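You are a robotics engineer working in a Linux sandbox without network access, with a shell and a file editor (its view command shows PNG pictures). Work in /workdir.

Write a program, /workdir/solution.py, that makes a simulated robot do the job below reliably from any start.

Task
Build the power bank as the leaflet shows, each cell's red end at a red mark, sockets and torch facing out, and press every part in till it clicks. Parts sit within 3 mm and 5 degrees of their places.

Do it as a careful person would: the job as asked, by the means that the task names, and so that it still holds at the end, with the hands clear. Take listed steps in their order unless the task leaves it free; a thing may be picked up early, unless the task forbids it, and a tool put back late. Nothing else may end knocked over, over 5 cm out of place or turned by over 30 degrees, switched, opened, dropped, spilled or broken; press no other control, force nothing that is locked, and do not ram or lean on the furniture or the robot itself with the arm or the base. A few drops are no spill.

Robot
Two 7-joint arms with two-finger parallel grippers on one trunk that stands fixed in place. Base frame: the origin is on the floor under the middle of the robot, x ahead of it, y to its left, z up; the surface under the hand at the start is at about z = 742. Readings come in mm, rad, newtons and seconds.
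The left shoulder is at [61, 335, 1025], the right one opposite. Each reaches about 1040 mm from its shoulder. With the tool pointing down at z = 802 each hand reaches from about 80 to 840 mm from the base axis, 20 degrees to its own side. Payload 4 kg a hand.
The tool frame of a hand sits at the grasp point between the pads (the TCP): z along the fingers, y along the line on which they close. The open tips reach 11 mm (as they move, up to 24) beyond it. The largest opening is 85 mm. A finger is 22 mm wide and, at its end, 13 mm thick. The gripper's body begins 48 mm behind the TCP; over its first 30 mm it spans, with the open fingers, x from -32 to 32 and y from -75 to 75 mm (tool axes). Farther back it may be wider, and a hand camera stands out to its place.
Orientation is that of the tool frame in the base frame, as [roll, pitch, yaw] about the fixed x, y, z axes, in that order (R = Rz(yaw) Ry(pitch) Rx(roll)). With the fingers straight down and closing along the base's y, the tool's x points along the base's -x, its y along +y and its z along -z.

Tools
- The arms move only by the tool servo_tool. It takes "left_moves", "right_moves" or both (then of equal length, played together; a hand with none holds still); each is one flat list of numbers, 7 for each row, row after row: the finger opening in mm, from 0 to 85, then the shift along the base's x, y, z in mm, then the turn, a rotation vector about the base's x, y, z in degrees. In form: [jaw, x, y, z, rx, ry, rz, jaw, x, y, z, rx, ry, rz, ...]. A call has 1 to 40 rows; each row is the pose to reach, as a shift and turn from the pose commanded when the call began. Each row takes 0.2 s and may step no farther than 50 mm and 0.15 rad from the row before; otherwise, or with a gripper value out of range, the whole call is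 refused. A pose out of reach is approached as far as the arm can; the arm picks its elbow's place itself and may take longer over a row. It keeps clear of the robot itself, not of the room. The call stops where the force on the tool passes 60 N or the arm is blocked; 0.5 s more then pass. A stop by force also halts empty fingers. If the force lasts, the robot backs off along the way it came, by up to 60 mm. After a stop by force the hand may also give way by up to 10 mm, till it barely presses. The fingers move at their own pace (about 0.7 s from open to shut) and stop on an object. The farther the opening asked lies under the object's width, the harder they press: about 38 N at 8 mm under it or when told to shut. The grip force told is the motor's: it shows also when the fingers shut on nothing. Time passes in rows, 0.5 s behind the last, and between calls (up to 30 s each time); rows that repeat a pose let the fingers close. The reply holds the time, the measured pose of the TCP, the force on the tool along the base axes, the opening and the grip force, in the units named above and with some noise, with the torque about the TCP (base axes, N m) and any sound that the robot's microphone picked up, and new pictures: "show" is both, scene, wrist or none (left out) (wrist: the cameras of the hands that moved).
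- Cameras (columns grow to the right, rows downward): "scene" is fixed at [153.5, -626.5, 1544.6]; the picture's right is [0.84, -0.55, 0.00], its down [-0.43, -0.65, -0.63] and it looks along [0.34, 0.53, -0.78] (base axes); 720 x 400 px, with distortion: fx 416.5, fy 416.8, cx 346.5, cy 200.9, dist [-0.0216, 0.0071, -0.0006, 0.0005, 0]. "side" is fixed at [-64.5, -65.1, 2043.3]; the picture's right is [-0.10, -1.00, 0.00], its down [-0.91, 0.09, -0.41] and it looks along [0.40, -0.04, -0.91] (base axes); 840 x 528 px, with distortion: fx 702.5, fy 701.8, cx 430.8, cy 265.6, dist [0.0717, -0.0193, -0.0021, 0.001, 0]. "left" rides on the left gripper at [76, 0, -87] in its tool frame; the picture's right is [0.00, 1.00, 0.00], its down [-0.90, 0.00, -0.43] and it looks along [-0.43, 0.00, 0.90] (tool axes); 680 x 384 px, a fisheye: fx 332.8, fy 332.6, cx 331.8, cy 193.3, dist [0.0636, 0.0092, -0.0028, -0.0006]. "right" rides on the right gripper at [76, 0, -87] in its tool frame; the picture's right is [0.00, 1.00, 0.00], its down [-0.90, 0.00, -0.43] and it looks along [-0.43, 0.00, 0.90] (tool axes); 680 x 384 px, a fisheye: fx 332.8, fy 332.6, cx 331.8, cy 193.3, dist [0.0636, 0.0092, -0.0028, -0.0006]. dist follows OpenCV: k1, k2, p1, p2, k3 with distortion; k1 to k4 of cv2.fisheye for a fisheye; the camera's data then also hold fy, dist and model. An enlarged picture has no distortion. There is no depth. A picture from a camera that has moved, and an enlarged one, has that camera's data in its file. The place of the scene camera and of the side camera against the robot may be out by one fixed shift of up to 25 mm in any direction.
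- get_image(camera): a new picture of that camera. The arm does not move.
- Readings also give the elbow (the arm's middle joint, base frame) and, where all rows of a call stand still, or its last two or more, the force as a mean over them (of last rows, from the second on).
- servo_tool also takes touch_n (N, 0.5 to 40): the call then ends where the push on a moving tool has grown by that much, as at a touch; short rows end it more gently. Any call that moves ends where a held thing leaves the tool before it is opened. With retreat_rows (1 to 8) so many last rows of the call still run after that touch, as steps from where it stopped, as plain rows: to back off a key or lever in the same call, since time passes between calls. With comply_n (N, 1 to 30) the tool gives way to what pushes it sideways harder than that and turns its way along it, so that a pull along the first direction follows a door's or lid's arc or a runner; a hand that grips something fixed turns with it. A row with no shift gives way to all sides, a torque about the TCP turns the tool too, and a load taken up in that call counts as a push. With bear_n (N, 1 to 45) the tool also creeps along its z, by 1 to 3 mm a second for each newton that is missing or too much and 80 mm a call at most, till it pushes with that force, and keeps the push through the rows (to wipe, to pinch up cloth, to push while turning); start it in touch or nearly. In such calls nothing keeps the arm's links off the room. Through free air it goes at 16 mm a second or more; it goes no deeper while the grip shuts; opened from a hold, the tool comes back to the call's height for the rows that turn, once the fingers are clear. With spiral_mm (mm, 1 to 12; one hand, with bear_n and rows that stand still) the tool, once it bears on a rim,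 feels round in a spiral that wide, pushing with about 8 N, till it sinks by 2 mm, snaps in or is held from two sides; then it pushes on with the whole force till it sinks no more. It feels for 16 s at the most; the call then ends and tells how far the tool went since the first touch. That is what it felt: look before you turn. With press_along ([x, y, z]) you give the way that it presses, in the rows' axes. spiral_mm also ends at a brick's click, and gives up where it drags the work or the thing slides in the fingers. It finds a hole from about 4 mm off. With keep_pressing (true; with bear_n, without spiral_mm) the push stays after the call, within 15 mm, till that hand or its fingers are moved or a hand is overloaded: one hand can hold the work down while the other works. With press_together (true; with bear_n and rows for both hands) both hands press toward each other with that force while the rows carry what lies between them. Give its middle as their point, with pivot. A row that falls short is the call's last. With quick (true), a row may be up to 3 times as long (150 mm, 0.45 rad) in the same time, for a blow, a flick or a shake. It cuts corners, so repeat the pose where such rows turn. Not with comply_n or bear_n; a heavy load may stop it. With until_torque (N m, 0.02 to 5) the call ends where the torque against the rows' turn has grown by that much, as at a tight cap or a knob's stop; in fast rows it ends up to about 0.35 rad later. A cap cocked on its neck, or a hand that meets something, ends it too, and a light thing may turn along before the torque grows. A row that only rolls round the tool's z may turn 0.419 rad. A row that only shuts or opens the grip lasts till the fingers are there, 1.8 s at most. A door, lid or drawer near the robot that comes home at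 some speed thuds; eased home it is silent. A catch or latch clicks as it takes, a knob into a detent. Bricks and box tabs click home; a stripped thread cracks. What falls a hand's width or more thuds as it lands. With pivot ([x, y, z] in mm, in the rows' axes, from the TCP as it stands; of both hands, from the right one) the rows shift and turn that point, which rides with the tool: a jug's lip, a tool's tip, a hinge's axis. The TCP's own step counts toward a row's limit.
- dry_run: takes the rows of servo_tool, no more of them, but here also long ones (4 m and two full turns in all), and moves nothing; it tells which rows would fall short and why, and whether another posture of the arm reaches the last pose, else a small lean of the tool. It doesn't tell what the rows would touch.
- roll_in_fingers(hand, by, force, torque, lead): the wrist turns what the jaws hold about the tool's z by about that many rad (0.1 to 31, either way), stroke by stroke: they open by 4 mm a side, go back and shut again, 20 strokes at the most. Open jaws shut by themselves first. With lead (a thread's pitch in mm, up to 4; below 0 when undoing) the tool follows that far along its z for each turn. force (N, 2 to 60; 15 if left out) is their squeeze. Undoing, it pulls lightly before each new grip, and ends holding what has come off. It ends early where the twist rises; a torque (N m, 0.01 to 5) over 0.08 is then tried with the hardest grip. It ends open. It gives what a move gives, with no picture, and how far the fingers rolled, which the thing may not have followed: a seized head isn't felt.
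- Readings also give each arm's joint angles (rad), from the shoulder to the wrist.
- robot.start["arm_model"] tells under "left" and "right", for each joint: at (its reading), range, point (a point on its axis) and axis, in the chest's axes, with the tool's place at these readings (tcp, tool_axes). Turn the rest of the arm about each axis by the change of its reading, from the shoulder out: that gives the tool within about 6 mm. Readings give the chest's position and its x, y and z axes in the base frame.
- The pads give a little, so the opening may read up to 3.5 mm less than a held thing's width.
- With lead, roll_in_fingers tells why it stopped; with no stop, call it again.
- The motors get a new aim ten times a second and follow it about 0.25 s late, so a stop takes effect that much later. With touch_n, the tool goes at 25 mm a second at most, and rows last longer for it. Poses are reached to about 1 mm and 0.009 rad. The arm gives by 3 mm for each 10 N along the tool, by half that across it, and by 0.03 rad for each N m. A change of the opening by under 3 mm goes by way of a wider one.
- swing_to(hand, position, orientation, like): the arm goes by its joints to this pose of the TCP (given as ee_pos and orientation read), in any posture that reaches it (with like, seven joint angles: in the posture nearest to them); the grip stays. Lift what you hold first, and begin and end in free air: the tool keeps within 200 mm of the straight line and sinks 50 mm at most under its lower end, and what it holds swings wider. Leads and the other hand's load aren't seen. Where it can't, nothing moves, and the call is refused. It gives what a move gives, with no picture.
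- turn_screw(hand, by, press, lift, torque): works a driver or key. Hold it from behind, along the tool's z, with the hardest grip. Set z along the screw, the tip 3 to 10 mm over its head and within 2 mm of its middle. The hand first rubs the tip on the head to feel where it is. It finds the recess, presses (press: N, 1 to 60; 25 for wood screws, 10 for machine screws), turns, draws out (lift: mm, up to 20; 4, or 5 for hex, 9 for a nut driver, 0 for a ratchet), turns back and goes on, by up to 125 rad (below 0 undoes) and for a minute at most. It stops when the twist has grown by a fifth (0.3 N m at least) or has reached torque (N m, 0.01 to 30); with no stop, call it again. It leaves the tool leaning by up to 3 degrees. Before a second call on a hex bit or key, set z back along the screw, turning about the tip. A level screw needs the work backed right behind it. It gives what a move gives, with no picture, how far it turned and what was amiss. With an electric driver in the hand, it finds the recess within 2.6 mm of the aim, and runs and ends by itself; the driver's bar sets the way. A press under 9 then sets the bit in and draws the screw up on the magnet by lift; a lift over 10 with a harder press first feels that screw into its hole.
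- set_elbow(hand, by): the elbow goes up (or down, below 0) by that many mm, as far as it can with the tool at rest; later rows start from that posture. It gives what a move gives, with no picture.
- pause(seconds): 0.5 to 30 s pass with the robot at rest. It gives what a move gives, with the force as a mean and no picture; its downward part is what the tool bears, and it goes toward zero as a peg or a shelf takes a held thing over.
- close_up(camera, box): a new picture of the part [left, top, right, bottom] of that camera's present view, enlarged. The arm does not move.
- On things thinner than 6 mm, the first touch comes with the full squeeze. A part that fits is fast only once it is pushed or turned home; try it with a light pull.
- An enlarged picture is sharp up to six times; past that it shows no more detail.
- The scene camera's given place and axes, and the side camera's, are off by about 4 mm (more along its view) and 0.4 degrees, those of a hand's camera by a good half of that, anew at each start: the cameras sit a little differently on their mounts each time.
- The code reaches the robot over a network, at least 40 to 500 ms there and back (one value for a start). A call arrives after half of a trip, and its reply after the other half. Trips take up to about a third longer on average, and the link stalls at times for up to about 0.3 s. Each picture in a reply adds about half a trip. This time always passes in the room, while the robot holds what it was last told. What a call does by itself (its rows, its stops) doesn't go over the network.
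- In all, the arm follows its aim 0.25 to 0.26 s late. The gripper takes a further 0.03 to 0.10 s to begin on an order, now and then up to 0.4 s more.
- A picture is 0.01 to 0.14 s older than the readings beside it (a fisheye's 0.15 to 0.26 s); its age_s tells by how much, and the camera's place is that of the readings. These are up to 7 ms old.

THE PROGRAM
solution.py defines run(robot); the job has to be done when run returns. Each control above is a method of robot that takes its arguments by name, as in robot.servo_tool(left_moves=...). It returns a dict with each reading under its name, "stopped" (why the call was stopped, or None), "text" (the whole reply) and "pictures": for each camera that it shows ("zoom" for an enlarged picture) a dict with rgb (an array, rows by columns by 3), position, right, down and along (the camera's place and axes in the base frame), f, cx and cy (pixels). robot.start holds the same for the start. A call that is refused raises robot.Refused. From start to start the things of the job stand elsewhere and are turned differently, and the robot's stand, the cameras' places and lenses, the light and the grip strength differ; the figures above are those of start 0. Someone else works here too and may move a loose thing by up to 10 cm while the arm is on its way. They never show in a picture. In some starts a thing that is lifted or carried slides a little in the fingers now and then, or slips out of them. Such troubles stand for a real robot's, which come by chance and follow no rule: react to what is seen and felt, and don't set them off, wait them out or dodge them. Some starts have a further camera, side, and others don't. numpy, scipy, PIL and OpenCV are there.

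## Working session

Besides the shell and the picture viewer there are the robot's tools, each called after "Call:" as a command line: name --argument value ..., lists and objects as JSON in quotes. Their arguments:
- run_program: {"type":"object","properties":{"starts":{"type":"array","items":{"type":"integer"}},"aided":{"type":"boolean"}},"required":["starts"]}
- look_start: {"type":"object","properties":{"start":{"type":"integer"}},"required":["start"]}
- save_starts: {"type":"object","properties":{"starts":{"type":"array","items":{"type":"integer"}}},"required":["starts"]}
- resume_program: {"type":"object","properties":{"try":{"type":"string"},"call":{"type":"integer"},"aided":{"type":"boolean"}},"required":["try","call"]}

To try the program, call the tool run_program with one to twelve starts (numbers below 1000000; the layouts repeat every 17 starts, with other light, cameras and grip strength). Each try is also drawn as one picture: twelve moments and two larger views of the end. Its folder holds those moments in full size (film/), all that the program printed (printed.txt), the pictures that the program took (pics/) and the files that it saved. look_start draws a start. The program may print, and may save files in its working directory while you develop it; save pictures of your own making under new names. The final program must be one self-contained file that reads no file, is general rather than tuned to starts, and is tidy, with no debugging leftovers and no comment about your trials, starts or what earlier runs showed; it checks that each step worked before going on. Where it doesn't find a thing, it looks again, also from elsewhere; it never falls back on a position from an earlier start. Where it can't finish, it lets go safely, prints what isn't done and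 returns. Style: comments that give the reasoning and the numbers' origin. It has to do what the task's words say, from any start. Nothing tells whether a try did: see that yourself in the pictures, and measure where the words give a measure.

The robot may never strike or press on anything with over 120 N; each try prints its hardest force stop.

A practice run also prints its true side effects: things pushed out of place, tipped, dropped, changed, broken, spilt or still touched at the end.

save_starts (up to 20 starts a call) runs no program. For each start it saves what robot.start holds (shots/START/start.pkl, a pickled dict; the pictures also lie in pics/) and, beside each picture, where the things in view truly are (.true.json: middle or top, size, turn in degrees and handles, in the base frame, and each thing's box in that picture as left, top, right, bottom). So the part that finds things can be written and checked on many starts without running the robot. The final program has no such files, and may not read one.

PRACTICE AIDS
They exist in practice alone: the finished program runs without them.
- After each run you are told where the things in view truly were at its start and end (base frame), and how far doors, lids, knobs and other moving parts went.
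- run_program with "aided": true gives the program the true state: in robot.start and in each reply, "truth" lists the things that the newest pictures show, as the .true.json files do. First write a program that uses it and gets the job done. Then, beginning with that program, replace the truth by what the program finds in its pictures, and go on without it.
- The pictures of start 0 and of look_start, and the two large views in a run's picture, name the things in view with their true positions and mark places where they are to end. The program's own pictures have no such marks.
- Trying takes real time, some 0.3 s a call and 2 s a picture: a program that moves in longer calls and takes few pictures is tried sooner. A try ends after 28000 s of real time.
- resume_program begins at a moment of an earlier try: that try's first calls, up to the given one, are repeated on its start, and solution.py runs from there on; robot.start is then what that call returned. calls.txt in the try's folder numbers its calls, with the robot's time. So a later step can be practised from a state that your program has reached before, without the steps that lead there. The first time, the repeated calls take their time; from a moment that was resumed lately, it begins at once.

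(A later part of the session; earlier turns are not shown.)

```bash
cd /workdir && cat src/80_job.py
```

```text
# ---------------------------------------------------------------- the job
ATTEMPTS = 12  # for each part


class Job:
    def __init__(self, robot):
        self.arms = [Arm(robot, 'right'), Arm(robot, 'left')]
        self.arm = self.arms[0]  # the one at work; the other waits
        self.table = Table()
        self.unheard = 0  # parts that sit right although no click was heard
        self.mended = 0  # how many of the parts that sprang out have been seen to

    @property
    def fastened(self):
        """How many parts have clicked in and not sprung out again."""
        return self.unheard + sum(arm.snaps - arm.pops for arm in self.arms)

    def use(self, arm):
        if arm is not self.arm:
            self.arm.park()
            self.arm = arm

    def too_low(self, T):
        """By how much a tool pose is too low for travel. The empty hand keeps 35 mm
        of room; a load only 9 mm, as it should not fall far if it is lost."""
        arm = self.arm
        lowest = np.array([(x, y * (arm.jaw / 2 + 13), 24) for x in (-11, 11) for y in (-1, 1)])
        if arm.load:
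            ends = corners(SHAPES[arm.load[0]])
            lowest = np.vstack([lowest, *(apply(arm.load[1], ends * (share, 1, 1)) for share in (0, 0.5, 1))])
        points = apply(T, lowest)
        return max(0, (self.table.skyline(points) + (9 if arm.load else 35) - points[:, 2]).max())

    def travel(self, goal):
        """Goes to the goal over everything."""
        arm = self.arm
        over = [raised(T, self.too_low(T)) for T in (arm.aim, goal) if self.too_low(T) > 3]
        arm.go(*over, goal, intrusion=self.table.intrusion, too_low=self.too_low)
        arm.tidy()

    # ------------------------------------------------------------ looking

    def overviews(self, arm, x=450):
        """Moves the arm along its half of the table, from the middle outward.
        From 240 mm up the camera sees the table's whole depth."""
        self.use(arm)
        arm.jaw = 85
        for y in -arm.sign * np.array([40, 170, 300, 430]):
            y = min(y, self.table.left + 80)  # the wall is 300 mm beyond the mat
            self.travel(flat(x, y, self.table.level + 240, 90 * arm.sign) @ DOWN)
            yield

    def search(self):
        """Shows the hand cameras the whole table, three times and each time from elsewhere."""
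        arms = sorted(self.arms, key=lambda arm: arm is not self.arm)
        for sweep, x in enumerate((450, 390, 520)):
            for arm in arms:
                for _ in self.overviews(arm, x):
                    yield sweep

    def find_stack(self, depth=1):
        if not any(self.table.spot_stack(self.arm, depth) for _ in self.search()):
            raise Failure('the bottom shell is not to be seen')

    def find(self, kind):
        for sweep in self.search():
            self.table.scan(self.arm, fallen=kind if sweep else None)
            if self.table.of_kind(kind):
                return
        raise Failure(f'no {kind} is to be seen')

    def feel_level(self):
        """Measures the table's height by a light touch on the bottom shell's cross wall."""
        arm, table = self.arm, self.table
        spot = table.base @ pose((0, 0, CROSS_WALL + fingertip(0)))
        touch = min((spot @ flat(0, 0, 0, turn) @ DOWN for turn in (90, 270)), key=arm.strain)
        arm.jaw = 0
        self.travel(raised(touch, 25))
        felt = arm.feel(raised(touch, -15), force=2, pace=1.2)
        error = arm.tool[2, 3] - touch[2, 3]
        arm.go(raised(arm.aim, 40))
        if not felt:
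            raise Trouble('the bottom shell was not felt')
        table.level += error
        table.base = raised(table.base, error)

    def calibrate(self, arm):
        """A hand camera sits a few mm off its stated place. Close-ups of the bottom
        shell from all round, from two heights and from both sides tell by how much."""
        table, views = self.table, []
        self.use(arm)
        arm.jaw = 85
        centre = apply(table.base, (0, 0, 8))
        bearing = np.degrees(np.arctan2(*(centre - arm.shoulder)[1::-1]))
        for height, roll, aside in ((250, 90, 0), (190, 60, 55), (190, 130, -55), (190, 180, 0),
                                    (190, 230, 55), (190, 300, -55), (250, 270, 0)):
            view = flat(*centre, bearing + roll) @ DOWN @ pose((0.22 * height - 76, aside, 87 - height))
            self.travel(arm.eased(view, centre))
            picture = arm.look(apply(table.base, corners(table.stack)), margin=14)
            views.append((arm.tool, picture))
            table.base = arm.calibrate(table.stack, table.base, views)  # so each view starts from a better guess

    def prepare(self):
        """Calibrates both hands and takes stock of the table."""
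        for arm in self.arms:
            arm.wake()
        for arm in self.arms:
            for attempt in range(5):
                try:
                    if attempt or self.table.base is None:
                        self.table.level = LEVEL
                        self.find_stack(depth=4)
                        self.feel_level()
                    self.calibrate(arm)
                    break
                except Trouble as trouble:
                    print('Again, as', trouble)
            else:
                raise Failure(f'the {arm.side} camera could not be calibrated')
            for _ in self.overviews(arm):
                self.table.scan(arm)

    # ------------------------------------------------------------ picking

    def plan(self, things, arms, seat):
        """The plainest grasp that has room for the hand and is comfortable for an arm,
        both where the part lies and at its seat. Gives thing, arm and grasp."""
        table, least, choice = self.table, np.inf, None
        for thing in things:
            kind, points = thing.kind, table.obstacles(but=thing)
            points = points[norm(points - thing.pose[:3, 3], axis=1) < 70 + 1.5 * (points[:, 2] - table.level)]
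            floor = np.mgrid[-60:61:5, -60:61:5, :1].reshape(3, -1).T + (*thing.pose[:2, 3], table.level - 4)
            points = np.vstack([points, floor])
            for grasp in grasps_of(kind):
                if grasp.effort >= least:
                    break
                pick = thing.pose @ holding(kind, grasp)
                place = table.base @ pose(seat) @ holding(kind, grasp._replace(roll=0, skew=0))
                cost = grasp.effort + 0.2 * table.intrusion(pick) + max(0, tilt_of(pick @ DOWN) - 30)
                cost += place[:3, 0] @ (thing.pose - table.base)[:3, 3] > 0  # it would be carried across the stack
                cost += sum(5 + 3 * (grasp.turn == old.turn) + 3 * (abs(grasp.shift) == abs(old.shift))
                            for old in thing.tried if (grasp.turn - old.turn) % 180 == 0)
                depth = overlap(pick, opening_for(kind, grasp), points) if cost < least else 0
                cost += 2 * depth + 15 * max(0, depth - 1.5)
                for arm in arms if cost < least else ():
                    strain = arm.strain(pick) + 0.2 * arm.strain(backed(pick, 70)) + 2 * (arm is not self.arm)
                    strain += 0 if grasp.interim or kind == 'button' else arm.strain(place)
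                    if cost + strain < least:
                        least, choice = cost + strain, (thing, arm, grasp)
        return choice

    def pick(self, kind, seat):
        """Takes up a part of that kind. Gives the grasp."""
        table = self.table
        if not table.of_kind(kind):
            self.find(kind)
        in_the_way = [thing for thing in table.of_kind(kind) if table.beside(thing.surface).min() == 0]
        thing, arm, grasp = self.plan(in_the_way or table.of_kind(kind), self.arms, seat)
        self.use(arm)

        # The first look is from right above, and takes in the neighbours too.
        arm.jaw = max(opening_for(kind, grasp), 60)
        view = backed(arm.plumb(thing.pose @ holding(kind, grasp)), 90)
        view = min((view @ pose((-back, 0, 0)) for back in (50, 25, 0)), key=arm.strain)
        self.travel(arm.eased(view, thing.pose[:3, 3]))
        first = arm.look(thing.surface, margin=25)
        table.measure(thing, first)
        for other in table.loose:
            if other is not thing and other.near(thing):
                T, match = table.fit_part(other.kind, [other.pose], first, askew=False)
                other.pose = T if match > MATCH else other.pose

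        # The second is from just short of the grasp.
        thing, arm, grasp = self.plan([thing], [arm], seat)
        thing.tried.append(grasp)
        hold = holding(kind, grasp)
        arm.jaw = opening_for(kind, grasp)
        self.travel(backed(thing.pose @ hold, 75))
        if arm.feel(backed(thing.pose @ hold, 28), force=5, pace=5):
            raise Trouble(f'the hand met something above the {kind}')
        arm.settle(arm.aim, within=1.2)
        table.measure(thing, arm.look(thing.surface), first)

        goal = thing.pose @ hold
        arm.settle(backed(goal, 28), within=1)
        arm.feel(goal, force=4, pace=3)
        if apply(inverse(goal), arm.tool[:3, 3])[2] < -2.5:
            raise Trouble(f'the fingers met something beside the {kind}')
        arm.grip(0)
        if not -3 < arm.read('opening') - width_of(kind, grasp.turn) < 1.5:
            arm.grip(opening_for(kind, grasp))
            raise Trouble(f'the fingers did not close on the {kind}')

        # The pads centre and square the part; the rest is as it lay.
        shift = apply(inverse(arm.tool), thing.pose[:3, 3]) - inverse(hold)[:3, 3]
        load = upright(kind, pose(shift * (1, 0, 1)) @ inverse(holding(kind, grasp._replace(skew=0))), (0, 0, -1))
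        arm.load, arm.width = (kind, load), float(arm.read('opening'))
        table.loose.remove(thing)
        arm.go(backed(arm.aim, 12 + 2 * abs(grasp.lean)))
        return grasp

    def set_aside(self):
        """Lays the load down on the free mat nearby."""
        arm, table = self.arm, self.table
        kind, load = arm.load
        goals = [(cost, T @ inverse(load)) for cost, T in table.free_spots(kind, arm.tool @ load)]
        goal = cheapest((cost + 5 * (arm.strain(T) + table.intrusion(T)), T) for cost, T in goals)
        self.ferry(raised(goal, 32))
        arm.feel(raised(goal, -8), force=3, pace=2.5)
        table.loose.append(Thing(kind, upright(kind, arm.tool @ load)))
        self.let_go()

    def let_go(self):
        arm = self.arm
        arm.load = None
        arm.grip(min(arm.width + 7, 85))
        arm.go(backed(arm.aim, 25))

    # ------------------------------------------------------------ placing

    def check_load(self):
        """Measures how the part lies in the fingers now."""
        arm = self.arm
        kind, load = arm.load
        solids = SHAPES[kind]
        picture = arm.look(apply(arm.tool @ load, corners(solids)))
        # The pads leave it free to slide along them and to pivot between them.
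        axes = abs(load[:3, :3].T)
        spread = np.r_[axes @ (3, 0.5, 2), axes @ (0.3, 4, 1)]
        # Its top mirrors the hand now, so only its edges count.
        T, match = fit_edges(solids, arm.tool @ load, [picture], spread, NEAR)
        if match < 0.6:
            slides = [pose((x, 0, z)) @ turned((0, 0, 20), (0, pivot, 0))
                      for x, z, pivot in ((-5, 0, 0), (5, 0, 0), (0, 4, 0), (0, 0, -12), (0, 0, 12))]
            slid = best(fit_edges(solids, arm.tool @ slide @ load, [picture], spread, NEAR) for slide in slides)
            if slid[1] > match + 0.2:
                T, match = slid
        if match < 0.3:
            raise Trouble(f'the {kind} has moved in the fingers')
        arm.load = kind, upright(kind, inverse(arm.tool) @ T, (0, 0, -1), load[:3, 0])

    def check_stack(self):
        if not self.table.track_stack(self.arm):
            raise Trouble('the power bank is not where it was, or does not look right')

    def check_both(self):
        self.check_stack()
        self.check_load()

    def seatings(self, seat):
        """The tool poses that put the load on its seat."""
        kind, load = self.arm.load
        turns = range(0, 360, 30) if kind == 'button' else [0]
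        return [self.table.base @ flat(*seat, turn) @ inverse(load) for turn in turns]

    def seated(self, seat):
        arm = self.arm
        return min(self.seatings(seat), key=lambda T: arm.strain(T) + 0.002 * arm.turn_to(T))

    def ferry(self, goal):
        """Travels with the load, as far as can be over the free mat."""
        arm, options = self.arm, []
        here, there = arm.unfold(arm.aim), arm.unfold(goal)
        for cost, point in self.table.detours(arm.load[0], here[:2], there[:2]):
            legs = norm(point - here[:2]), norm(point - there[:2])
            via = arm.fold(np.r_[point, (here + (there - here) * legs[0] / (sum(legs) + 1))[2:]])
            via = raised(via, self.too_low(via))
            stops = [via] if sum(legs) > norm((there - here)[:2]) + 8 else []  # not one on the straight way
            options.append((cost + 10 * len(stops) + 10 * (arm.strain(via) + self.table.intrusion(via)), stops))
        for stop in cheapest(options) + [goal]:
            self.travel(stop)

    def carry(self, seat):
        """Brings the load beside the power bank, where it does not hide it, and measures both."""
        arm, table = self.arm, self.table
        aside, risk, views = STACK[1] + table.apron + arm.width / 2 + 15, table.risk(arm.load[0]), []
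        # The camera sees best what lies about 40 mm along the tool's x.
        for goal, offset in itertools.product(self.seatings(seat), ((40, aside, 0), (40, -aside, 0), (aside, 0, 0))):
            view = pose(table.base[:3, 3] - arm.plumb(goal)[:3, :3] @ offset - goal[:3, 3]) @ goal
            view = arm.eased(raised(view, self.too_low(view)), view[:3, 3])
            view = raised(view, self.too_low(view))
            way = 0.1 * norm((view - arm.aim)[:3, 3]) + 0.02 * arm.turn_to(view)
            views.append((way + view[2, 3] + 15 * risk[table.index(view[:3, 3])]
                          + arm.strain(view) + arm.strain(goal) + table.intrusion(view), view))
        self.ferry(cheapest(views))
        self.check_both()

    def press(self, goal, forces):
        """Pushes toward the goal, harder each time, till something is heard. True if that is a click."""
        arm, before = self.arm, self.fastened
        sounds = arm.snaps + arm.pops
        for force in forces:
            arm.feel(raised(goal, -4 - force / 2), force, pace=0.8)
            if arm.snaps + arm.pops > sounds:
                break
        return self.fastened > before

    def guide_in(self, kind, goal):
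        """Lines a held part up just above its seat and presses it in. True if it clicks."""
        before = self.fastened
        self.arm.feel(raised(goal, 5), force=3, pace=1.5)
        self.arm.settle(raised(goal, 5), within=0.5)
        return self.fastened > before or self.press(goal, HANDLING[kind].forces)

    def place(self, seat):
        """Sets the load on its seat. Large parts are pressed in while they are held;
        the fingers would hinder or drag the others, which are let go just above."""
        arm, kind = self.arm, self.arm.load[0]
        self.travel(raised(self.seated(seat), 22))
        if kind not in DECKS:
            self.check_both()  # seen side by side, the camera's errors cancel
        goal = self.seated(seat)
        over = raised(goal, 16 if kind == 'cell' else 9)
        if arm.feel(over, force=5, pace=4):
            raise Trouble(f'something is in the way of the {kind}')
        arm.settle(over, within=0.7)
        if kind in DECKS or kind == 'board':
            if not self.guide_in(kind, goal) and arm.tool[2, 3] > goal[2, 3] + 1.5:
                raise Trouble(f'the {kind} does not go in')
        elif kind == 'cell':
            arm.feel(goal, force=3, pace=1.5)
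        else:
            arm.feel(raised(goal, 2), force=2, pace=1.2)
            arm.settle(raised(goal, 2), within=0.35)
        self.let_go()

    def press_home(self, kind, seat):
        """Presses on a part with shut fingers. Gives how far above its seat it ends."""
        arm, how = self.arm, HANDLING[kind]
        spot = self.table.base @ pose(np.add(seat, (how.at, 0, how.top + fingertip(0))))
        goal = min((spot @ flat(0, 0, 0, how.turn + turn) @ DOWN for turn in (0, 180)),
                   key=lambda T: arm.strain(T) + 0.1 * arm.turn_to(T))
        goal = arm.eased(goal, apply(goal, (0, 0, fingertip(0))))
        arm.jaw = 0
        over = raised(goal, 14)
        self.travel(over)
        arm.settle(over, within=1)
        self.press(goal, how.forces)
        left = arm.tool[2, 3] - goal[2, 3]
        arm.go(raised(arm.aim, 12))
        return left

    def reseat(self, kind, seat):
        """A deck that has sprung out does not click in again by a push from above.
        It does once it is gripped, or else lifted a little and pushed home."""
        table, before = self.table, self.fastened
        grasps = [grasp for grasp in grasps_of(kind) if not grasp.interim and not grasp.shift and grasp.gap == 6]
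        options = itertools.product(self.arms, grasps)
        arm, grasp = cheapest((arm.strain(table.base @ pose(seat) @ holding(kind, grasp)) + grasp.effort
                               + 2 * (arm is not self.arm), (arm, grasp)) for arm, grasp in options)
        self.use(arm)
        arm.jaw = opening = opening_for(kind, grasp)
        self.travel(raised(table.base @ pose(seat) @ holding(kind, grasp), 110))
        self.check_stack()
        goal = table.base @ pose(seat) @ holding(kind, grasp)
        over = backed(goal, table.height - seat[2] + 10)
        arm.go(over)
        if arm.feel(goal, force=4, pace=3):
            raise Trouble(f'the fingers met something beside the {kind}')
        arm.settle(goal, within=0.6)
        try:
            arm.grip(0)
            if self.fastened <= before:
                arm.go(raised(goal, 15))
                self.guide_in(kind, goal)
        finally:
            arm.grip(opening)  # the power bank must not go along with the hand
        arm.go(over)

    def mend(self, parts):
        """Makes these parts fast again if one was heard to spring out. The sound does not
        tell which: first come the decks from below, then the parts that lie open on them."""
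        pops = sum(arm.pops for arm in self.arms)
        if pops > self.mended:
            on_top = list(itertools.takewhile(lambda part: part[0] not in DECKS, parts[::-1]))
            for kind, seat in [part for part in parts if part[0] in DECKS] + on_top:
                if self.fastened < len(parts):
                    (self.reseat if kind in DECKS else self.press_home)(kind, seat)
            self.mended = pops

    def secure(self, kind, seat):
        """Presses a part in till it clicks, and looks whether it sits right."""
        table = self.table
        left = self.press_home(kind, seat) if self.fastened <= len(table.built) else 0
        for _ in range(2):  # mending may spring something else
            self.mend(table.built + [(kind, seat)])
        arm = self.arm
        arm.jaw = 60
        view = raised(arm.aim @ pose((-20, 0, 0)), 60)
        arm.go(arm.eased(view, view[:3, 3]))
        if self.fastened <= len(table.built):
            # Without a click, sight and touch must both say that it is home.
            table.track_stack(arm)
            guess = table.base @ pose(seat)
            T, match = fit(SHAPES[kind], guess, [arm.look(apply(guess, corners(SHAPES[kind])))],
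                           (3, 3, 0.5, 0.3, 0.5, 5), NEAR, around=[(table.stack, table.base)])
            if left > 0.5 or match < MATCH or not table.sits(kind, T, seat, within=2):
                raise Trouble(f'the {kind} has not clicked in')
            print(f'The {kind} sits right, but a click is missing.')
            self.unheard += len(table.built) + 1 - self.fastened
        table.add_to_stack(kind, seat)
        self.check_stack()

    # ------------------------------------------------------------ the whole

    def recover(self, kind):
        """After trouble: empties the hand and takes stock again, from above the
        place of the trouble and then, if need be, from two sides of the power bank."""
        arm, table = self.arm, self.table
        place = arm.aim[:2, 3]
        if arm.load:
            self.set_aside()
        arm.go(backed(arm.aim, 25))
        arm.go(raised(arm.aim, self.too_low(arm.aim)))
        arm.jaw, seen = 85, False
        for roll in (arm.unfold(arm.aim)[5], 90, 270):
            view = arm.fold([*place, table.level + 190, 0, 0, np.clip(roll, 50, 310)])
            self.travel(arm.eased(view, view[:3, 3]))
            seen = table.track_stack(arm) or table.spot_stack(arm) or seen
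            table.scan(arm, fallen=kind)
            if seen and not table.missing(kind):
                return
            place = (place + 2 * table.base[:2, 3]) / 3
        if not seen and not table.missing(kind):  # else the part may lie on it
            self.find_stack()

    def install(self, attempt):
        """Puts the next part in."""
        table = self.table
        kind, seat = table.todo[0]
        self.mend(table.built)
        if kind == 'cell' and attempt % 2:
            # A cell that has come to lie in a free bay cannot be gripped, but it can be pressed in.
            for thing, (_, bay) in itertools.product(table.of_kind(kind), table.todo):
                if bay[2] == seat[2] and table.sits(kind, thing.pose, bay, within=3.5):
                    table.loose.remove(thing)
                    return self.secure(kind, bay)
        if self.pick(kind, seat).interim:
            return self.set_aside()
        self.carry(seat)
        self.place(seat)
        self.secure(kind, seat)

    def build(self):
        """Works through the leaflet. A step that goes wrong is begun anew after a fresh look."""
        table, upset = self.table, False
        while table.todo:
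            kind, count = table.todo[0][0], len(table.todo)
            for attempt in range(ATTEMPTS):
                try:
                    if upset:
                        self.recover(kind)
                    upset = False
                    self.install(attempt)
                except Trouble as trouble:
                    print('Again, as', trouble)
                    upset = True
                if len(table.todo) < count:
                    break
            else:
                raise Failure(f'the {kind} could not be put in')

    def withdraw(self):
        """Leaves the hands empty and clear of the table."""
        for _ in range(3):
            try:
                if self.arm.load:
                    self.set_aside()
                return self.arm.park()
            except Trouble as trouble:
                print('Again, as', trouble)


def run(robot):
    job = Job(robot)
    try:
        job.prepare()
        job.build()
        print('The power bank is built.')
    except (Trouble, Failure) as cause:
        print(f'Stopped, as {cause}. Not put in:', ', '.join(kind for kind, _ in job.table.todo))
    finally:
        job.withdraw()
```

```bash
cd /workdir && cat src/10_geo.py src/30_picture.py src/40_search.py
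```

```text
"""Builds the power bank in the order of its leaflet.

Each part is known by a small model of coloured boxes and cylinders. The hand
cameras find these models on the table and then measure them by their edges,
to a few tenths of a millimetre. One arm works at a time: it grips a part,
measures it in the fingers beside the power bank, sets it on its seat and
presses it in. The microphone keeps count of the clicks. Whatever goes wrong
raises Trouble, and the step is begun anew from a fresh look.
"""
import collections
import functools
import itertools

import cv2
import numpy as np
from scipy.spatial.transform import Rotation

# ---------------------------------------------------------------- poses
# Poses are 4 x 4 matrices; lengths are in mm and angles in degrees.


def pose(shift=(0, 0, 0), turn=(0, 0, 0)):
    """A shift with a turn that is given as a rotation vector."""
    T = np.eye(4)
    T[:3, :3] = Rotation.from_rotvec(np.array(turn, float), degrees=True).as_matrix()
    T[:3, 3] = shift
    return T


def flat(x, y, z, yaw=0):
    return pose((x, y, z), (0, 0, yaw))


def turned(centre, turn):
    """A turn about a point."""
    return pose(centre, turn) @ pose(np.negative(centre))


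def raised(T, height):
    return pose((0, 0, height)) @ T


def apply(T, points):
    return np.asarray(points, float) @ T[:3, :3].T + T[:3, 3]


def turn_of(T):
    return Rotation.from_matrix(T[:3, :3]).as_rotvec(degrees=True)


def yaw_of(T):
    return np.degrees(np.arctan2(T[1, 0], T[0, 0]))


def tilt_of(T):
    return np.degrees(np.arccos(min(T[2, 2], 1)))


def wrap(angle):
    return (angle + 180) % 360 - 180


def unit(v):
    return v / (np.linalg.norm(v, axis=-1, keepdims=True) + 1e-12)


def cheapest(options):
    """Of (cost, option) pairs, the option that costs least."""
    return min(options, key=lambda pair: pair[0])[1]


def best(results):
    """Of (pose, match) pairs, the one that matches best."""
    return max(results, key=lambda pair: pair[1])


inverse = np.linalg.inv
norm = np.linalg.norm
DOWN = pose(turn=(0, 180, 0))  # the tool with its fingers straight down


# ---------------------------------------------------------------- pictures
# Typical colours, under an exposure that gives the mat its listed colour. The
# later tones of a colour are those of side faces, which mirror the red mat.
PALETTE = {'mat': [(172, 76, 56)],
           'red': [(205, 55, 50), (205, 35, 25)],
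           'orange': [(236, 113, 47), (255, 155, 68), (135, 52, 18)],
           'yellow': [(225, 180, 25), (165, 112, 25)],
           'green': [(80, 144, 88), (40, 110, 60)],
           'blue': [(56, 76, 132), (44, 31, 45)],
           'cyan': [(72, 162, 205)],
           'plain': [(120, 120, 118), (62, 44, 38)]}


def tint(rgb):
    """Two numbers for hue and saturation that do not depend on brightness."""
    r, g, b = np.moveaxis(np.asarray(rgb, np.float32), -1, 0)
    return np.stack([r - g, g - b], -1) / (r + g + b + 20)[..., None]


class Picture:
    """A picture with its camera's place and the bodies that may hide things in it."""

    def __init__(self, data, place, hidden_by, gain):
        self.data, self.place, self.hidden_by = data, place, hidden_by
        self.rgb = cv2.GaussianBlur(data['rgb'].astype(np.float32), (0, 0), 0.8)
        some = self.rgb[::4, ::4]
        mat = some[norm(tint(some) - tint(PALETTE['mat'][0]), axis=-1) < 0.08]
        self.gain = sum(PALETTE['mat'][0]) / np.median(mat.sum(1)) if len(mat) > 1000 else gain

    def maps(self):
        """A 0..1 map for each colour."""
        tints = tint(self.rgb)
        maps = {name: sum((1 + ((tints - tint(tone)) ** 2).sum(-1) / 0.06 ** 2) ** -4 for tone in tones)
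                for name, tones in PALETTE.items()}
        total = sum(maps.values()) + 1e-12
        maps = {name: near / total for name, near in maps.items()}
        # Colourless surfaces differ by brightness alone. Shadows blur the
        # limits, so the ranges overlap.
        level, plain = self.rgb.mean(-1) * float(self.gain) + 1, maps['plain']
        above = {limit: 1 / (1 + (limit / level) ** 8) for limit in (35, 80, 115, 125, 165)}
        return dict(maps, white=plain * above[115], metal=plain * above[80], black=plain * (1 - above[80]),
                    dark=plain * (1 - above[125]), grey=plain * above[35] * (1 - above[165]),
                    mark=maps['red'] + maps['mat'], none=0.4 * maps['mat'])

    @property
    def eye(self):
        return self.place[:3, 3]

    def project(self, points):
        x, y, z = np.moveaxis(apply(inverse(self.place), points), -1, 0)
        d = self.data
        if d.get('model') == 'fisheye':
            off = np.hypot(x, y) + 1e-9
            angle = np.arctan2(off, z)
            scale = angle * np.polyval([*d['dist'][::-1], 1], angle ** 2) / off
        else:
            scale = 1 / np.maximum(z, 1e-6)
        return np.stack([d['cx'] + d['f'] * x * scale, d['cy'] + d.get('fy', d['f']) * y * scale], -1)

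    def clear(self):
        """A map that is 0 where the hand or its load hides the view."""
        mask = np.ones(self.rgb.shape[:2], np.float32)
        steps = np.array(list(itertools.product((0, 0.5, 1), repeat=3)))
        for solids, T in self.hidden_by:
            for _, low, high, _ in solids:
                points = apply(T, low + steps * (high - low))
                ahead = apply(inverse(self.place), points)[:, 2] > 10
                if ahead.sum() > 2:
                    hull = cv2.convexHull(np.clip(self.project(points[ahead]), -1e4, 1e4).astype(np.int32))
                    cv2.fillConvexPoly(mask, hull, 0)
        return mask

    def inside(self, pixels):
        return ((pixels > 1) & (pixels < np.array(self.rgb.shape[1::-1]) - 2)).all(-1)

    def read(self, layer, pixels):
        """Values of a colour map, or of an image, at a 2-D array of pixels."""
        image = self.maps[layer] if isinstance(layer, str) else layer
        return cv2.remap(image, pixels.astype(np.float32), None, cv2.INTER_LINEAR,
                         borderMode=cv2.BORDER_REPLICATE)

    def scene(self, solids, T, around):
        return [(solids, T), *around, *(body for body in self.hidden_by if body[0] is not solids)]

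    def unhidden(self, scene, points):
        free = cast(scene, self.eye, points)[0] > norm(points - self.eye, axis=1) - 0.1
        return free & self.inside(self.project(points))

    def shows(self, solids, T, around=()):
        """Whether most of a shape at that pose would be in view."""
        points, colours = top_view(solids, 4)
        points = apply(T, points[colours != 'none'])
        return self.unhidden([*self.hidden_by, *around], points).mean() > 0.7

    def likeness(self, solids, T, around=()):
        """0..1: how well the colours on top of a shape agree with the picture.
        Small patches count nearly as much as large ones: they tell the ends apart."""
        points, colours = top_view(solids, 1.5 if bounds(solids)[1][0] > 40 else 0.5)
        shares, weights = [0.03], [1e-6]
        for colour in set(colours.flat) - {'none', 'any'}:
            patch = points[cv2.erode((colours == colour).astype(np.uint8), np.ones((3, 3)), borderValue=0) > 0]
            some = apply(T, np.random.default_rng(0).permutation(patch)[:80])
            some = some[self.unhidden(self.scene(solids, T, around), some)]
            if len(some) >= 10:
                shares.append(0.03 + 0.97 * self.read(str(colour), self.project(some)[None]).mean())
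                weights.append(len(patch) ** 0.25)
        return float(np.exp(np.average(np.log(shares), weights=weights)))

    def agreement(self, bodies, points):
        """0..1: how well the bodies explain the colours that are seen toward the points."""
        colours, pixels = cast(bodies, self.eye, points)[1], self.project(points)
        return sum(self.read(str(colour), pixels[None, colours == colour]).sum()
                   for colour in set(colours) - {'any'}) / len(points)

    def visible(self, solids, T, around=()):
        """Points on those colour edges of a shape that this camera can see,
        the direction across each edge and the colours on its two sides."""
        points, ways = outline(solids, apply(inverse(T), self.eye), 2.5 if bounds(solids)[1][0] > 40 else 1.2)
        points = apply(T, points)
        across = unit(np.cross(ways @ T[:3, :3].T, points - self.eye))
        scene = self.scene(solids, T, around)
        keep = self.unhidden(scene, points)
        points, across = points[keep], across[keep]
        before, left, right, after = (cast(scene, self.eye, points + s * across)[1]
                                      for s in (-0.4, -0.03, 0.03, 0.4))
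        keep = (before != after) & (before == left) & (after == right)
        keep &= ~np.isin(before, ('hand', 'any')) & ~np.isin(after, ('hand', 'any'))
        return points[keep], across[keep], before[keep], after[keep]

    def edges(self, solids, T, reach, around=()):
        """Looks for a shape's colour edges up to reach mm from where they
        should be. Gives the edge points, the direction across each edge, how
        far that way the picture has it, and how clear it is (0: not found)."""
        points, across, before, after = self.visible(solids, T, around)
        if not len(points):
            return points, across, np.zeros(0), np.zeros(0)

        # The colour maps tell which step along the profile is the edge ...
        step = max(0.8 * np.median(norm(points - self.eye, axis=1)) / self.data['f'], 0.15)
        window, count = max(int(0.7 / step), 2), int(reach / step) + 1
        offsets = np.arange(-count - window - 2, count + window + 3) * step
        pixels = self.project(points[:, None] + offsets[:, None] * across[:, None])
        mid = np.arange(window + 2, len(offsets) - window - 2)

        def both_sides(profile):
            return (sum(profile[:, mid + way * k] for k in range(1, window + 1)) / window for way in (-1, 1))

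        jump, own = np.zeros((2, len(points), len(mid)))
        for colour in set(before) | set(after):
            behind, ahead = both_sides(self.read(str(colour), pixels))
            jump += ((after == colour).astype(float) - (before == colour))[:, None] * (ahead - behind)
            if colour != 'none':
                own += (before == colour)[:, None] * behind + (after == colour)[:, None] * ahead
        # The background may have the part's own colour; then any contrast counts, though less.
        rgb = self.read(self.rgb, pixels)
        behind, ahead = both_sides(rgb)
        contrast = np.minimum(norm(ahead - behind, axis=-1) / (norm(ahead + behind, axis=-1) + 40) / 0.12, 1)
        outer = ((before == 'none') | (after == 'none'))[:, None]
        jump = np.where(outer, np.maximum(jump / 1.1, 0.5 * own * contrast), jump / 1.5)
        peak = np.argmax(jump * (1 - 0.3 * (offsets[mid] / reach) ** 2), 1)
        rows = np.arange(len(points))
        clear = np.clip((jump[rows, peak] - 0.25) / 0.35, 0, 1) * self.inside(pixels).all(1)

        # ... and the picture's own gradient where exactly it lies.
        near = mid[peak][:, None] + np.arange(-window - 1, window + 2)
        colours = rgb[rows[:, None], near]
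        change = unit(colours[:, -2] - colours[:, 1])
        slope = np.maximum(((colours[:, 2:] - colours[:, :-2]) * change[:, None]).sum(-1), 0) ** 3 + 1e-9
        found = (slope * offsets[near[:, 1:-1]]).sum(1) / slope.sum(1)
        return points, across, found, clear


def lever(points, across, T):
    """How far each edge moves for 1 mm and 1 degree along and about T's axes."""
    R = T[:3, :3]
    return np.hstack([across @ R, np.radians(np.cross(points - T[:3, 3], across) @ R)])


def solve(levers, found, clear, off_prior, spread, reach):
    """The step that best explains the edges and stays near the prior. Stray
    edges lose weight; a true one is trusted to about half a millimetre, as
    neighbours share their errors."""
    step = np.zeros(levers.shape[1])
    for width in np.geomspace(reach, max(reach / 6, 0.2), 8):
        weight = clear / (1 + ((found - levers @ step) / width) ** 2) ** 2 / 0.5 ** 2
        normal = levers.T @ (levers * weight[:, None]) + np.diag(1 / spread ** 2)
        step = np.linalg.solve(normal, levers.T @ (weight * found) - off_prior / spread ** 2)
    return step


def fit_edges(solids, guess, pictures, spread, reaches=(7, 4, 2, 1.2), around=()):
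    """Moves a shape till its edges match the pictures. spread: how far it may
    be from the guess along and about its own axes; around: bodies that may
    hide it. Gives its pose and how well the edges match, 0..1."""
    T, spread = guess, np.array(spread, float)
    for reach in reaches:
        seen = [picture.edges(solids, T, reach, around) for picture in pictures]
        points, across, found, clear = map(np.concatenate, zip(*seen))
        if len(points) < 12:
            return T, 0.0
        levers, off = lever(points, across, T), inverse(guess) @ T
        step = solve(levers, found, clear, np.r_[off[:3, 3], turn_of(off)], spread, reach)
        T = T @ pose(step[:3], step[3:])
    # Long edges would still match after a shift along them, so those that fix
    # the one and the other level direction count equally.
    good = (clear > 0.3) & (abs(found - levers @ step) < 0.6)
    weights = levers[:, np.argsort(abs(T[2, :3]))[:2]] ** 2
    return T, float(np.sqrt(np.prod(good @ weights / (weights.sum(0) + 1e-9))))


def fit(solids, guess, pictures, spread, reaches=(7, 4, 2, 1.2), around=()):
    """The same, with a match in which the colours count too."""
    T, match = fit_edges(solids, guess, pictures, spread, reaches, around)
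    return T, match * pictures[0].likeness(solids, T, around)


NEAR = 5, 2.5, 1.2  # the reaches for a guess that is good already


# ---------------------------------------------------------------- search
GRID = 2.0  # mm; about two pixels of a hand camera at survey height


def template(solids):
    """(colour, weight, sample points) for each colour that a shape shows from
    above, and points just outside each of its four sides."""
    high = bounds(solids)[1]
    pitch = 1 if high[0] > 30 else 0.5
    points, colours = top_view(solids, pitch, rim=8)
    groups = []
    for colour in np.unique(colours):
        inward = pitch * cv2.distanceTransform((colours == colour).astype(np.uint8), cv2.DIST_L2, 3)
        chosen = points[(inward > 2.5) & (inward < 6.5) if colour == 'none' else inward > 1.4]
        chosen = np.random.default_rng(0).permutation(chosen)
        if colour == 'none':
            sides = [chosen[sign * chosen[:, i] > high[i]][:24] for i in (0, 1) for sign in (-1, 1)]
        elif colour != 'any' and len(chosen) * pitch ** 2 > 30:  # smaller patches blur away
            groups.append((str(colour), len(chosen) ** 0.5, chosen[:60]))
    # The main colour comes first: the largest one that the bare table does not share.
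    groups.sort(key=lambda group: (group[0] in ('white', 'metal'), -group[1]))
    total = sum(weight for _, weight, _ in groups)
    return [(colour, weight / total, points) for colour, weight, points in groups], sides


def seen_from_above(picture, colour, x, y, z):
    """A colour map laid on a level grid, and where on it the view is free."""
    pixels = picture.project(np.dstack([x, y, np.full_like(x, z)]))
    shown = picture.read(picture.clear, pixels) * picture.inside(pixels)
    return picture.read(colour, pixels) * shown, shown


def candidates(solids, picture, level, area, least=0.5):
    """Where in the area (x0, y0, x1, y1) the picture looks like that shape
    lying on a surface at that level. Gives (score 0..1, pose), the best first."""
    groups, sides = template(solids)
    size, height = bounds(solids)[1][:2], bounds(solids)[1][2]
    rim = int((norm(size) + 12) / GRID)
    x, y = np.meshgrid(*(np.arange(area[i] - rim * GRID, area[i + 2] + rim * GRID, GRID) for i in (0, 1)))
    layers = []
    for colour, _, points in groups:
        layer, shown = seen_from_above(picture, colour, x, y, level + points[:, 2].mean())
        layers.append(layer + 0.2 * (1 - shown))

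    # Seen at a slant, a shape ends at its foot on the near side and at its top on the far one.
    beyond = np.minimum(*(seen_from_above(picture, groups[0][0], x, y, level + z)[0] for z in (0, height)))

    # Whatever its turn, a shape needs its colours within its reach: a cheap first sieve.
    keep = np.zeros(x.shape, bool)
    keep[rim:-rim, rim:-rim] = True
    for (_, _, points), layer in zip(groups[:2], layers):
        span = 2 * int(np.percentile(norm(points[:, :2], axis=1), 25) / GRID) + 1
        keep &= cv2.dilate(cv2.blur(layer, (2, 2)), np.ones((span, span))) > 0.3
    spots = np.flatnonzero(keep)

    def mean(layer, points, yaw):
        steps = np.rint(apply(flat(0, 0, 0, yaw), points)[:, :2] / GRID).astype(int)
        return layer.ravel()[spots[:, None] + steps @ (1, x.shape[1])].mean(1)

    scores, yaws = np.zeros((2, len(spots)))
    for yaw in range(0, 360, 4 if size[0] > 50 else 10):
        # A part ends where its shape does: its main colour goes on at no side.
        score = 1 - 0.6 * np.max([mean(beyond, side, yaw) for side in sides], 0)
        for (_, weight, points), layer in zip(groups, layers):
            score *= (0.02 + mean(layer, points, yaw)) ** weight
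        yaws[score > scores] = yaw
        scores = np.maximum(scores, score)

    found, places = [], np.c_[x.ravel()[spots], y.ravel()[spots], 0 * scores]
    while len(found) < 12 and scores.max(initial=0) > least:
        i = scores.argmax()
        found.append((float(scores[i]), flat(*places[i, :2], level, yaws[i])))
        scores[(abs(apply(inverse(found[-1][1]), places)[:, :2]) < 3 * least * size).all(1)] = 0
    return found


def lookalikes(solids, T):
    """A candidate pose and those that a rough view takes for it: turned end for
    end about its middle or, with a cell tray, about its inner marks."""
    pivots = (0, MARKS[0]) if any(solid[0] in ('mark', 'grey') for solid in solids) else (0,)
    return [T] + [T @ turned((x, 0, 0), (0, 0, 180)) for x in pivots]
```

```bash
cd /workdir && cat dev/show.py dev/hooks.py; python3 dev/show.py 027_start200 90 98.2
```

```text
"""show.py run call [call...] : overlays of the fits that used these pictures"""
import sys;sys.path[:0]=['/workdir/dev']
from lib import *
@functools.cache
def picfile(run,call):
    log=pickle.load(open(run+'/log.pkl','rb'))[0];k=sum(n in('get_image','close_up') for n,_,_ in log[:call])
    return sorted([f for f in glob.glob(f'{run}/pics/*.png') if '/000_' not in f],key=lambda f:int(os.path.basename(f).split('_')[0]))[k-1]
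def getfit(run,f,i=0):
    d,place,hid,gain=f['pics'][i];d=dict(d);d['rgb']=cv2.imread(picfile(run,d['call']))[...,::-1].copy()
    hid=[(SHAPES[f['name']] if f['name'] in SHAPES and len(s)==len(SHAPES[f['name']]) and s[0][0]!='hand' else s,T) for s,T in hid]
    return Picture(d,place,hid,gain)
def fits(run): return pickle.load(open(run+'/log.pkl','rb'))[1]
if __name__=='__main__':
    ims=[]
    for a in sys.argv[1:]:
        if not a[0].isdigit() or '_' in a: run=glob.glob('/workdir/runs/'+a)[0];F=fits(run);continue
        c,_,j=a.partition('.');c=int(c);fs=[f for f in F if f['pics'][0][0]['call']==c]
        if not fs: ims.append(cv2.imread(picfile(run,c))[...,::-1]);continue
        f=fs[int(j)] if j else max(fs,key=lambda f:f['m']);p=getfit(run,f);s=SHAPES.get(f['name'],f['solids'])
        im=overlay(p,[(s,f['T']),*f['around']]);cv2.putText(im,f"{a} {f['name']} {f['m']:.2f}",(5,22),0,.7,(255,255,255),2);ims.append(im)
    mont(ims,min(len(ims),3 if len(ims)>4 else 2),size=680 if len(ims)<=2 else 520 if len(ims)<=4 else 450)


# ======== development only
import pickle as _pk, time as _tm, traceback as _tb
np.set_printoptions(precision=2, suppress=True, linewidth=200)
_L = open('trace.txt', 'w'); _FITS = []; _S = dict(n=0, clock=0, pics=0, job=None)
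def _log(*a):
    _L.write(f"[{_S['n']} {_S['clock']:.0f}] " + ' '.join(str(x) for x in a) + '\n'); _L.flush()
def _p(T): return f"{T[:3,3]} y{yaw_of(T):.1f} t{np.degrees(np.arccos(np.clip(abs(T[2,2]),0,1))):.1f}"
def _name(solids):
    return next((k for k, v in SHAPES.items() if v is solids), 'stack')
class _Rec:
    def __init__(s, robot):
        s._r = robot; s.start = robot.start; s.Refused = robot.Refused; s.log = []
    def __getattr__(s, n):
        f = getattr(s._r, n)
        def call(**k):
            r = f(**k); _S['n'] += 1; _S['clock'] = r.get('clock', _S['clock'])
            for p in (r.get('pictures') or {}).values(): p['call'] = _S['n']
            if r.get('truth'): _S['truth'] = r['truth']
            s.log.append((n, k, {a: b for a, b in r.items() if a not in ('pictures', 'text')}))
            if r.get('heard'): _log('   HEARD', r['heard'])
            if r.get('stopped') and 'as much as was asked' not in r['stopped']: _log('   STOPPED', r['stopped'])
            return r
        return call
_fit = fit_edges
def fit_edges(solids, guess, pictures, spread, reaches=(7, 4, 2, 1.2), around=()):
    T, e = _fit(solids, guess, pictures, spread, reaches, around); d = inverse(guess) @ T; m = e * pictures[0].likeness(solids, T, around); k = dict(around=around)
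    _log('   fit', _name(solids), f'm{m:.2f} e{e:.2f}', _p(T), 'd', d[:3, 3], turn_of(d), 'pic', [p.data.get('call') for p in pictures])
    _FITS.append(dict(name=_name(solids), solids=solids, guess=guess, T=T, m=m, spread=spread, around=k.get('around', ()), pics=[({a: b for a, b in p.data.items() if a != 'rgb'}, p.place, p.hidden_by, p.gain) for p in pictures]))
    return T, e
def _wrap(cls, name, before=None, after=None):
    f = getattr(cls, name, None)
    if f is None: return
    def g(self, *a, **k):
        if before: before(self, *a, **k)
        try: r = f(self, *a, **k)
        except Trouble as e:
            if not getattr(e, 'told', 0): _log('TROUBLE in', name, e); e.told = 1
            raise
        if after: after(self, r, *a, **k)
        return r
    setattr(cls, name, g)
_wrap(Job, 'install', lambda s, attempt: _log('=====', *s.table.todo[0], 'try', attempt, 'fast', s.fastened, len(s.table.built)))
for _n in 'pick carry place secure recover set_aside find find_stack press_home let_go nudge reseat'.split():
    _wrap(Job, _n, lambda s, *a, _n=_n, **k: _log(_n), (lambda s, r, *a, **k: _log('  left', r)) if _n == 'press_home' else None)
_wrap(Job, 'plan', after=lambda s, g, *a, **k: _log('  plan', g[1].side, np.array(g[2], float).round(1), _p(g[0].pose), 'ov', round(overlap(g[0].pose @ holding(g[0].kind, g[2]), opening_for(g[0].kind, g[2]), s.table.obstacles(g[0])), 1), 'tool', g[1].unfold(g[0].pose @ holding(g[0].kind, g[2]))[3:].round()))
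_wrap(Job, 'travel', lambda s, goal: s.arm.load and _log('   to', _p(goal), 'risk', s.table.risk(s.arm.load[0])[s.table.index(np.linspace(s.arm.aim[:3, 3], goal[:3, 3], 10))].round(1)))
_wrap(Job, 'feel_level', after=lambda s, r: _log('level', s.table.level))
_wrap(Job, 'prepare', after=lambda s, r: _log('stock', s.table.back, [(t.kind, *t.pose[:3, 3].round().astype(int).tolist()) for t in s.table.loose]))
_wrap(Arm, 'calibrate', after=lambda s, r, *a: _log('mount', s.side, s.mount[:3, 3], _p(r)))
_wrap(Arm, 'feel', after=lambda s, r, goal, force, pace: _log('   feel', force, 'touch' if r else 'free', 'tool-goal', (s.tool - goal)[:3, 3], 'z', round(s.tool[2, 3], 2), 'F', s.read('force')))
_wrap(Arm, 'settle', lambda s, *a, **k: _S.update(n0=_S['n']), lambda s, r, goal, within: _log('   settle', within, 'n', _S['n'] - _S['n0'], (s.tool - goal)[:3, 3], turn_of(s.tool @ inverse(goal))))
_wrap(Arm, 'grip', after=lambda s, r, jaw: _log('   grip', round(jaw), s.read('opening'), 'F', s.read('force')))
_wrap(Arm, 'go', after=lambda s, r, *a, **k: (norm((s.tool - s.aim)[:3, 3]) > 3 or abs(s.joints[6]) > 165 or norm(s.read('force')) > 5) and _log('   go', s.side, (s.tool - s.aim)[:3, 3], s.joints.round(), 'F', s.read('force')))
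_wrap(Arm, 'tidy', lambda s: _S.update(q=s.joints, n1=_S['n'], e=s.read('elbow')), lambda s, r: _S['n'] > _S['n1'] and _log('   tidy', _S['n'] - _S['n1'], _S['q'].round(), s.joints.round(), _S['e'].round()))
_wrap(Job, 'check_both', after=lambda s, r: _log('  seated', _p(s.seated(s.table.todo[0][1])), 'load', _p(s.arm.load[1])))
def _truth():
    return [(t['name'], *map(int, t['centre']), t['tilt']) for t in _S.get('truth', []) if t['tilt'] > 3 or t['centre'][2] > 759]
_wrap(Table, 'scan', lambda s, *a, **k: _S.update(old=list(s.loose)), lambda s, r, *a, **k: _log('  scan -', [t.kind for t in _S['old'] if t not in s.loose], '+', [(t.kind, _p(t.pose)) for t in s.loose if t not in _S['old']]))
_run = run
def run(robot):
    robot = _Rec(robot); t0 = _tm.time(); c0 = _tm.process_time()
    try: _run(robot)
    except Exception:
        _log(_tb.format_exc()); print(_tb.format_exc()[-600:])
    finally:
        _log('real', round(_tm.time() - t0), 'cpu', round(_tm.process_time() - c0)); _pk.dump((robot.log, _FITS), open('log.pkl', 'wb'))
```

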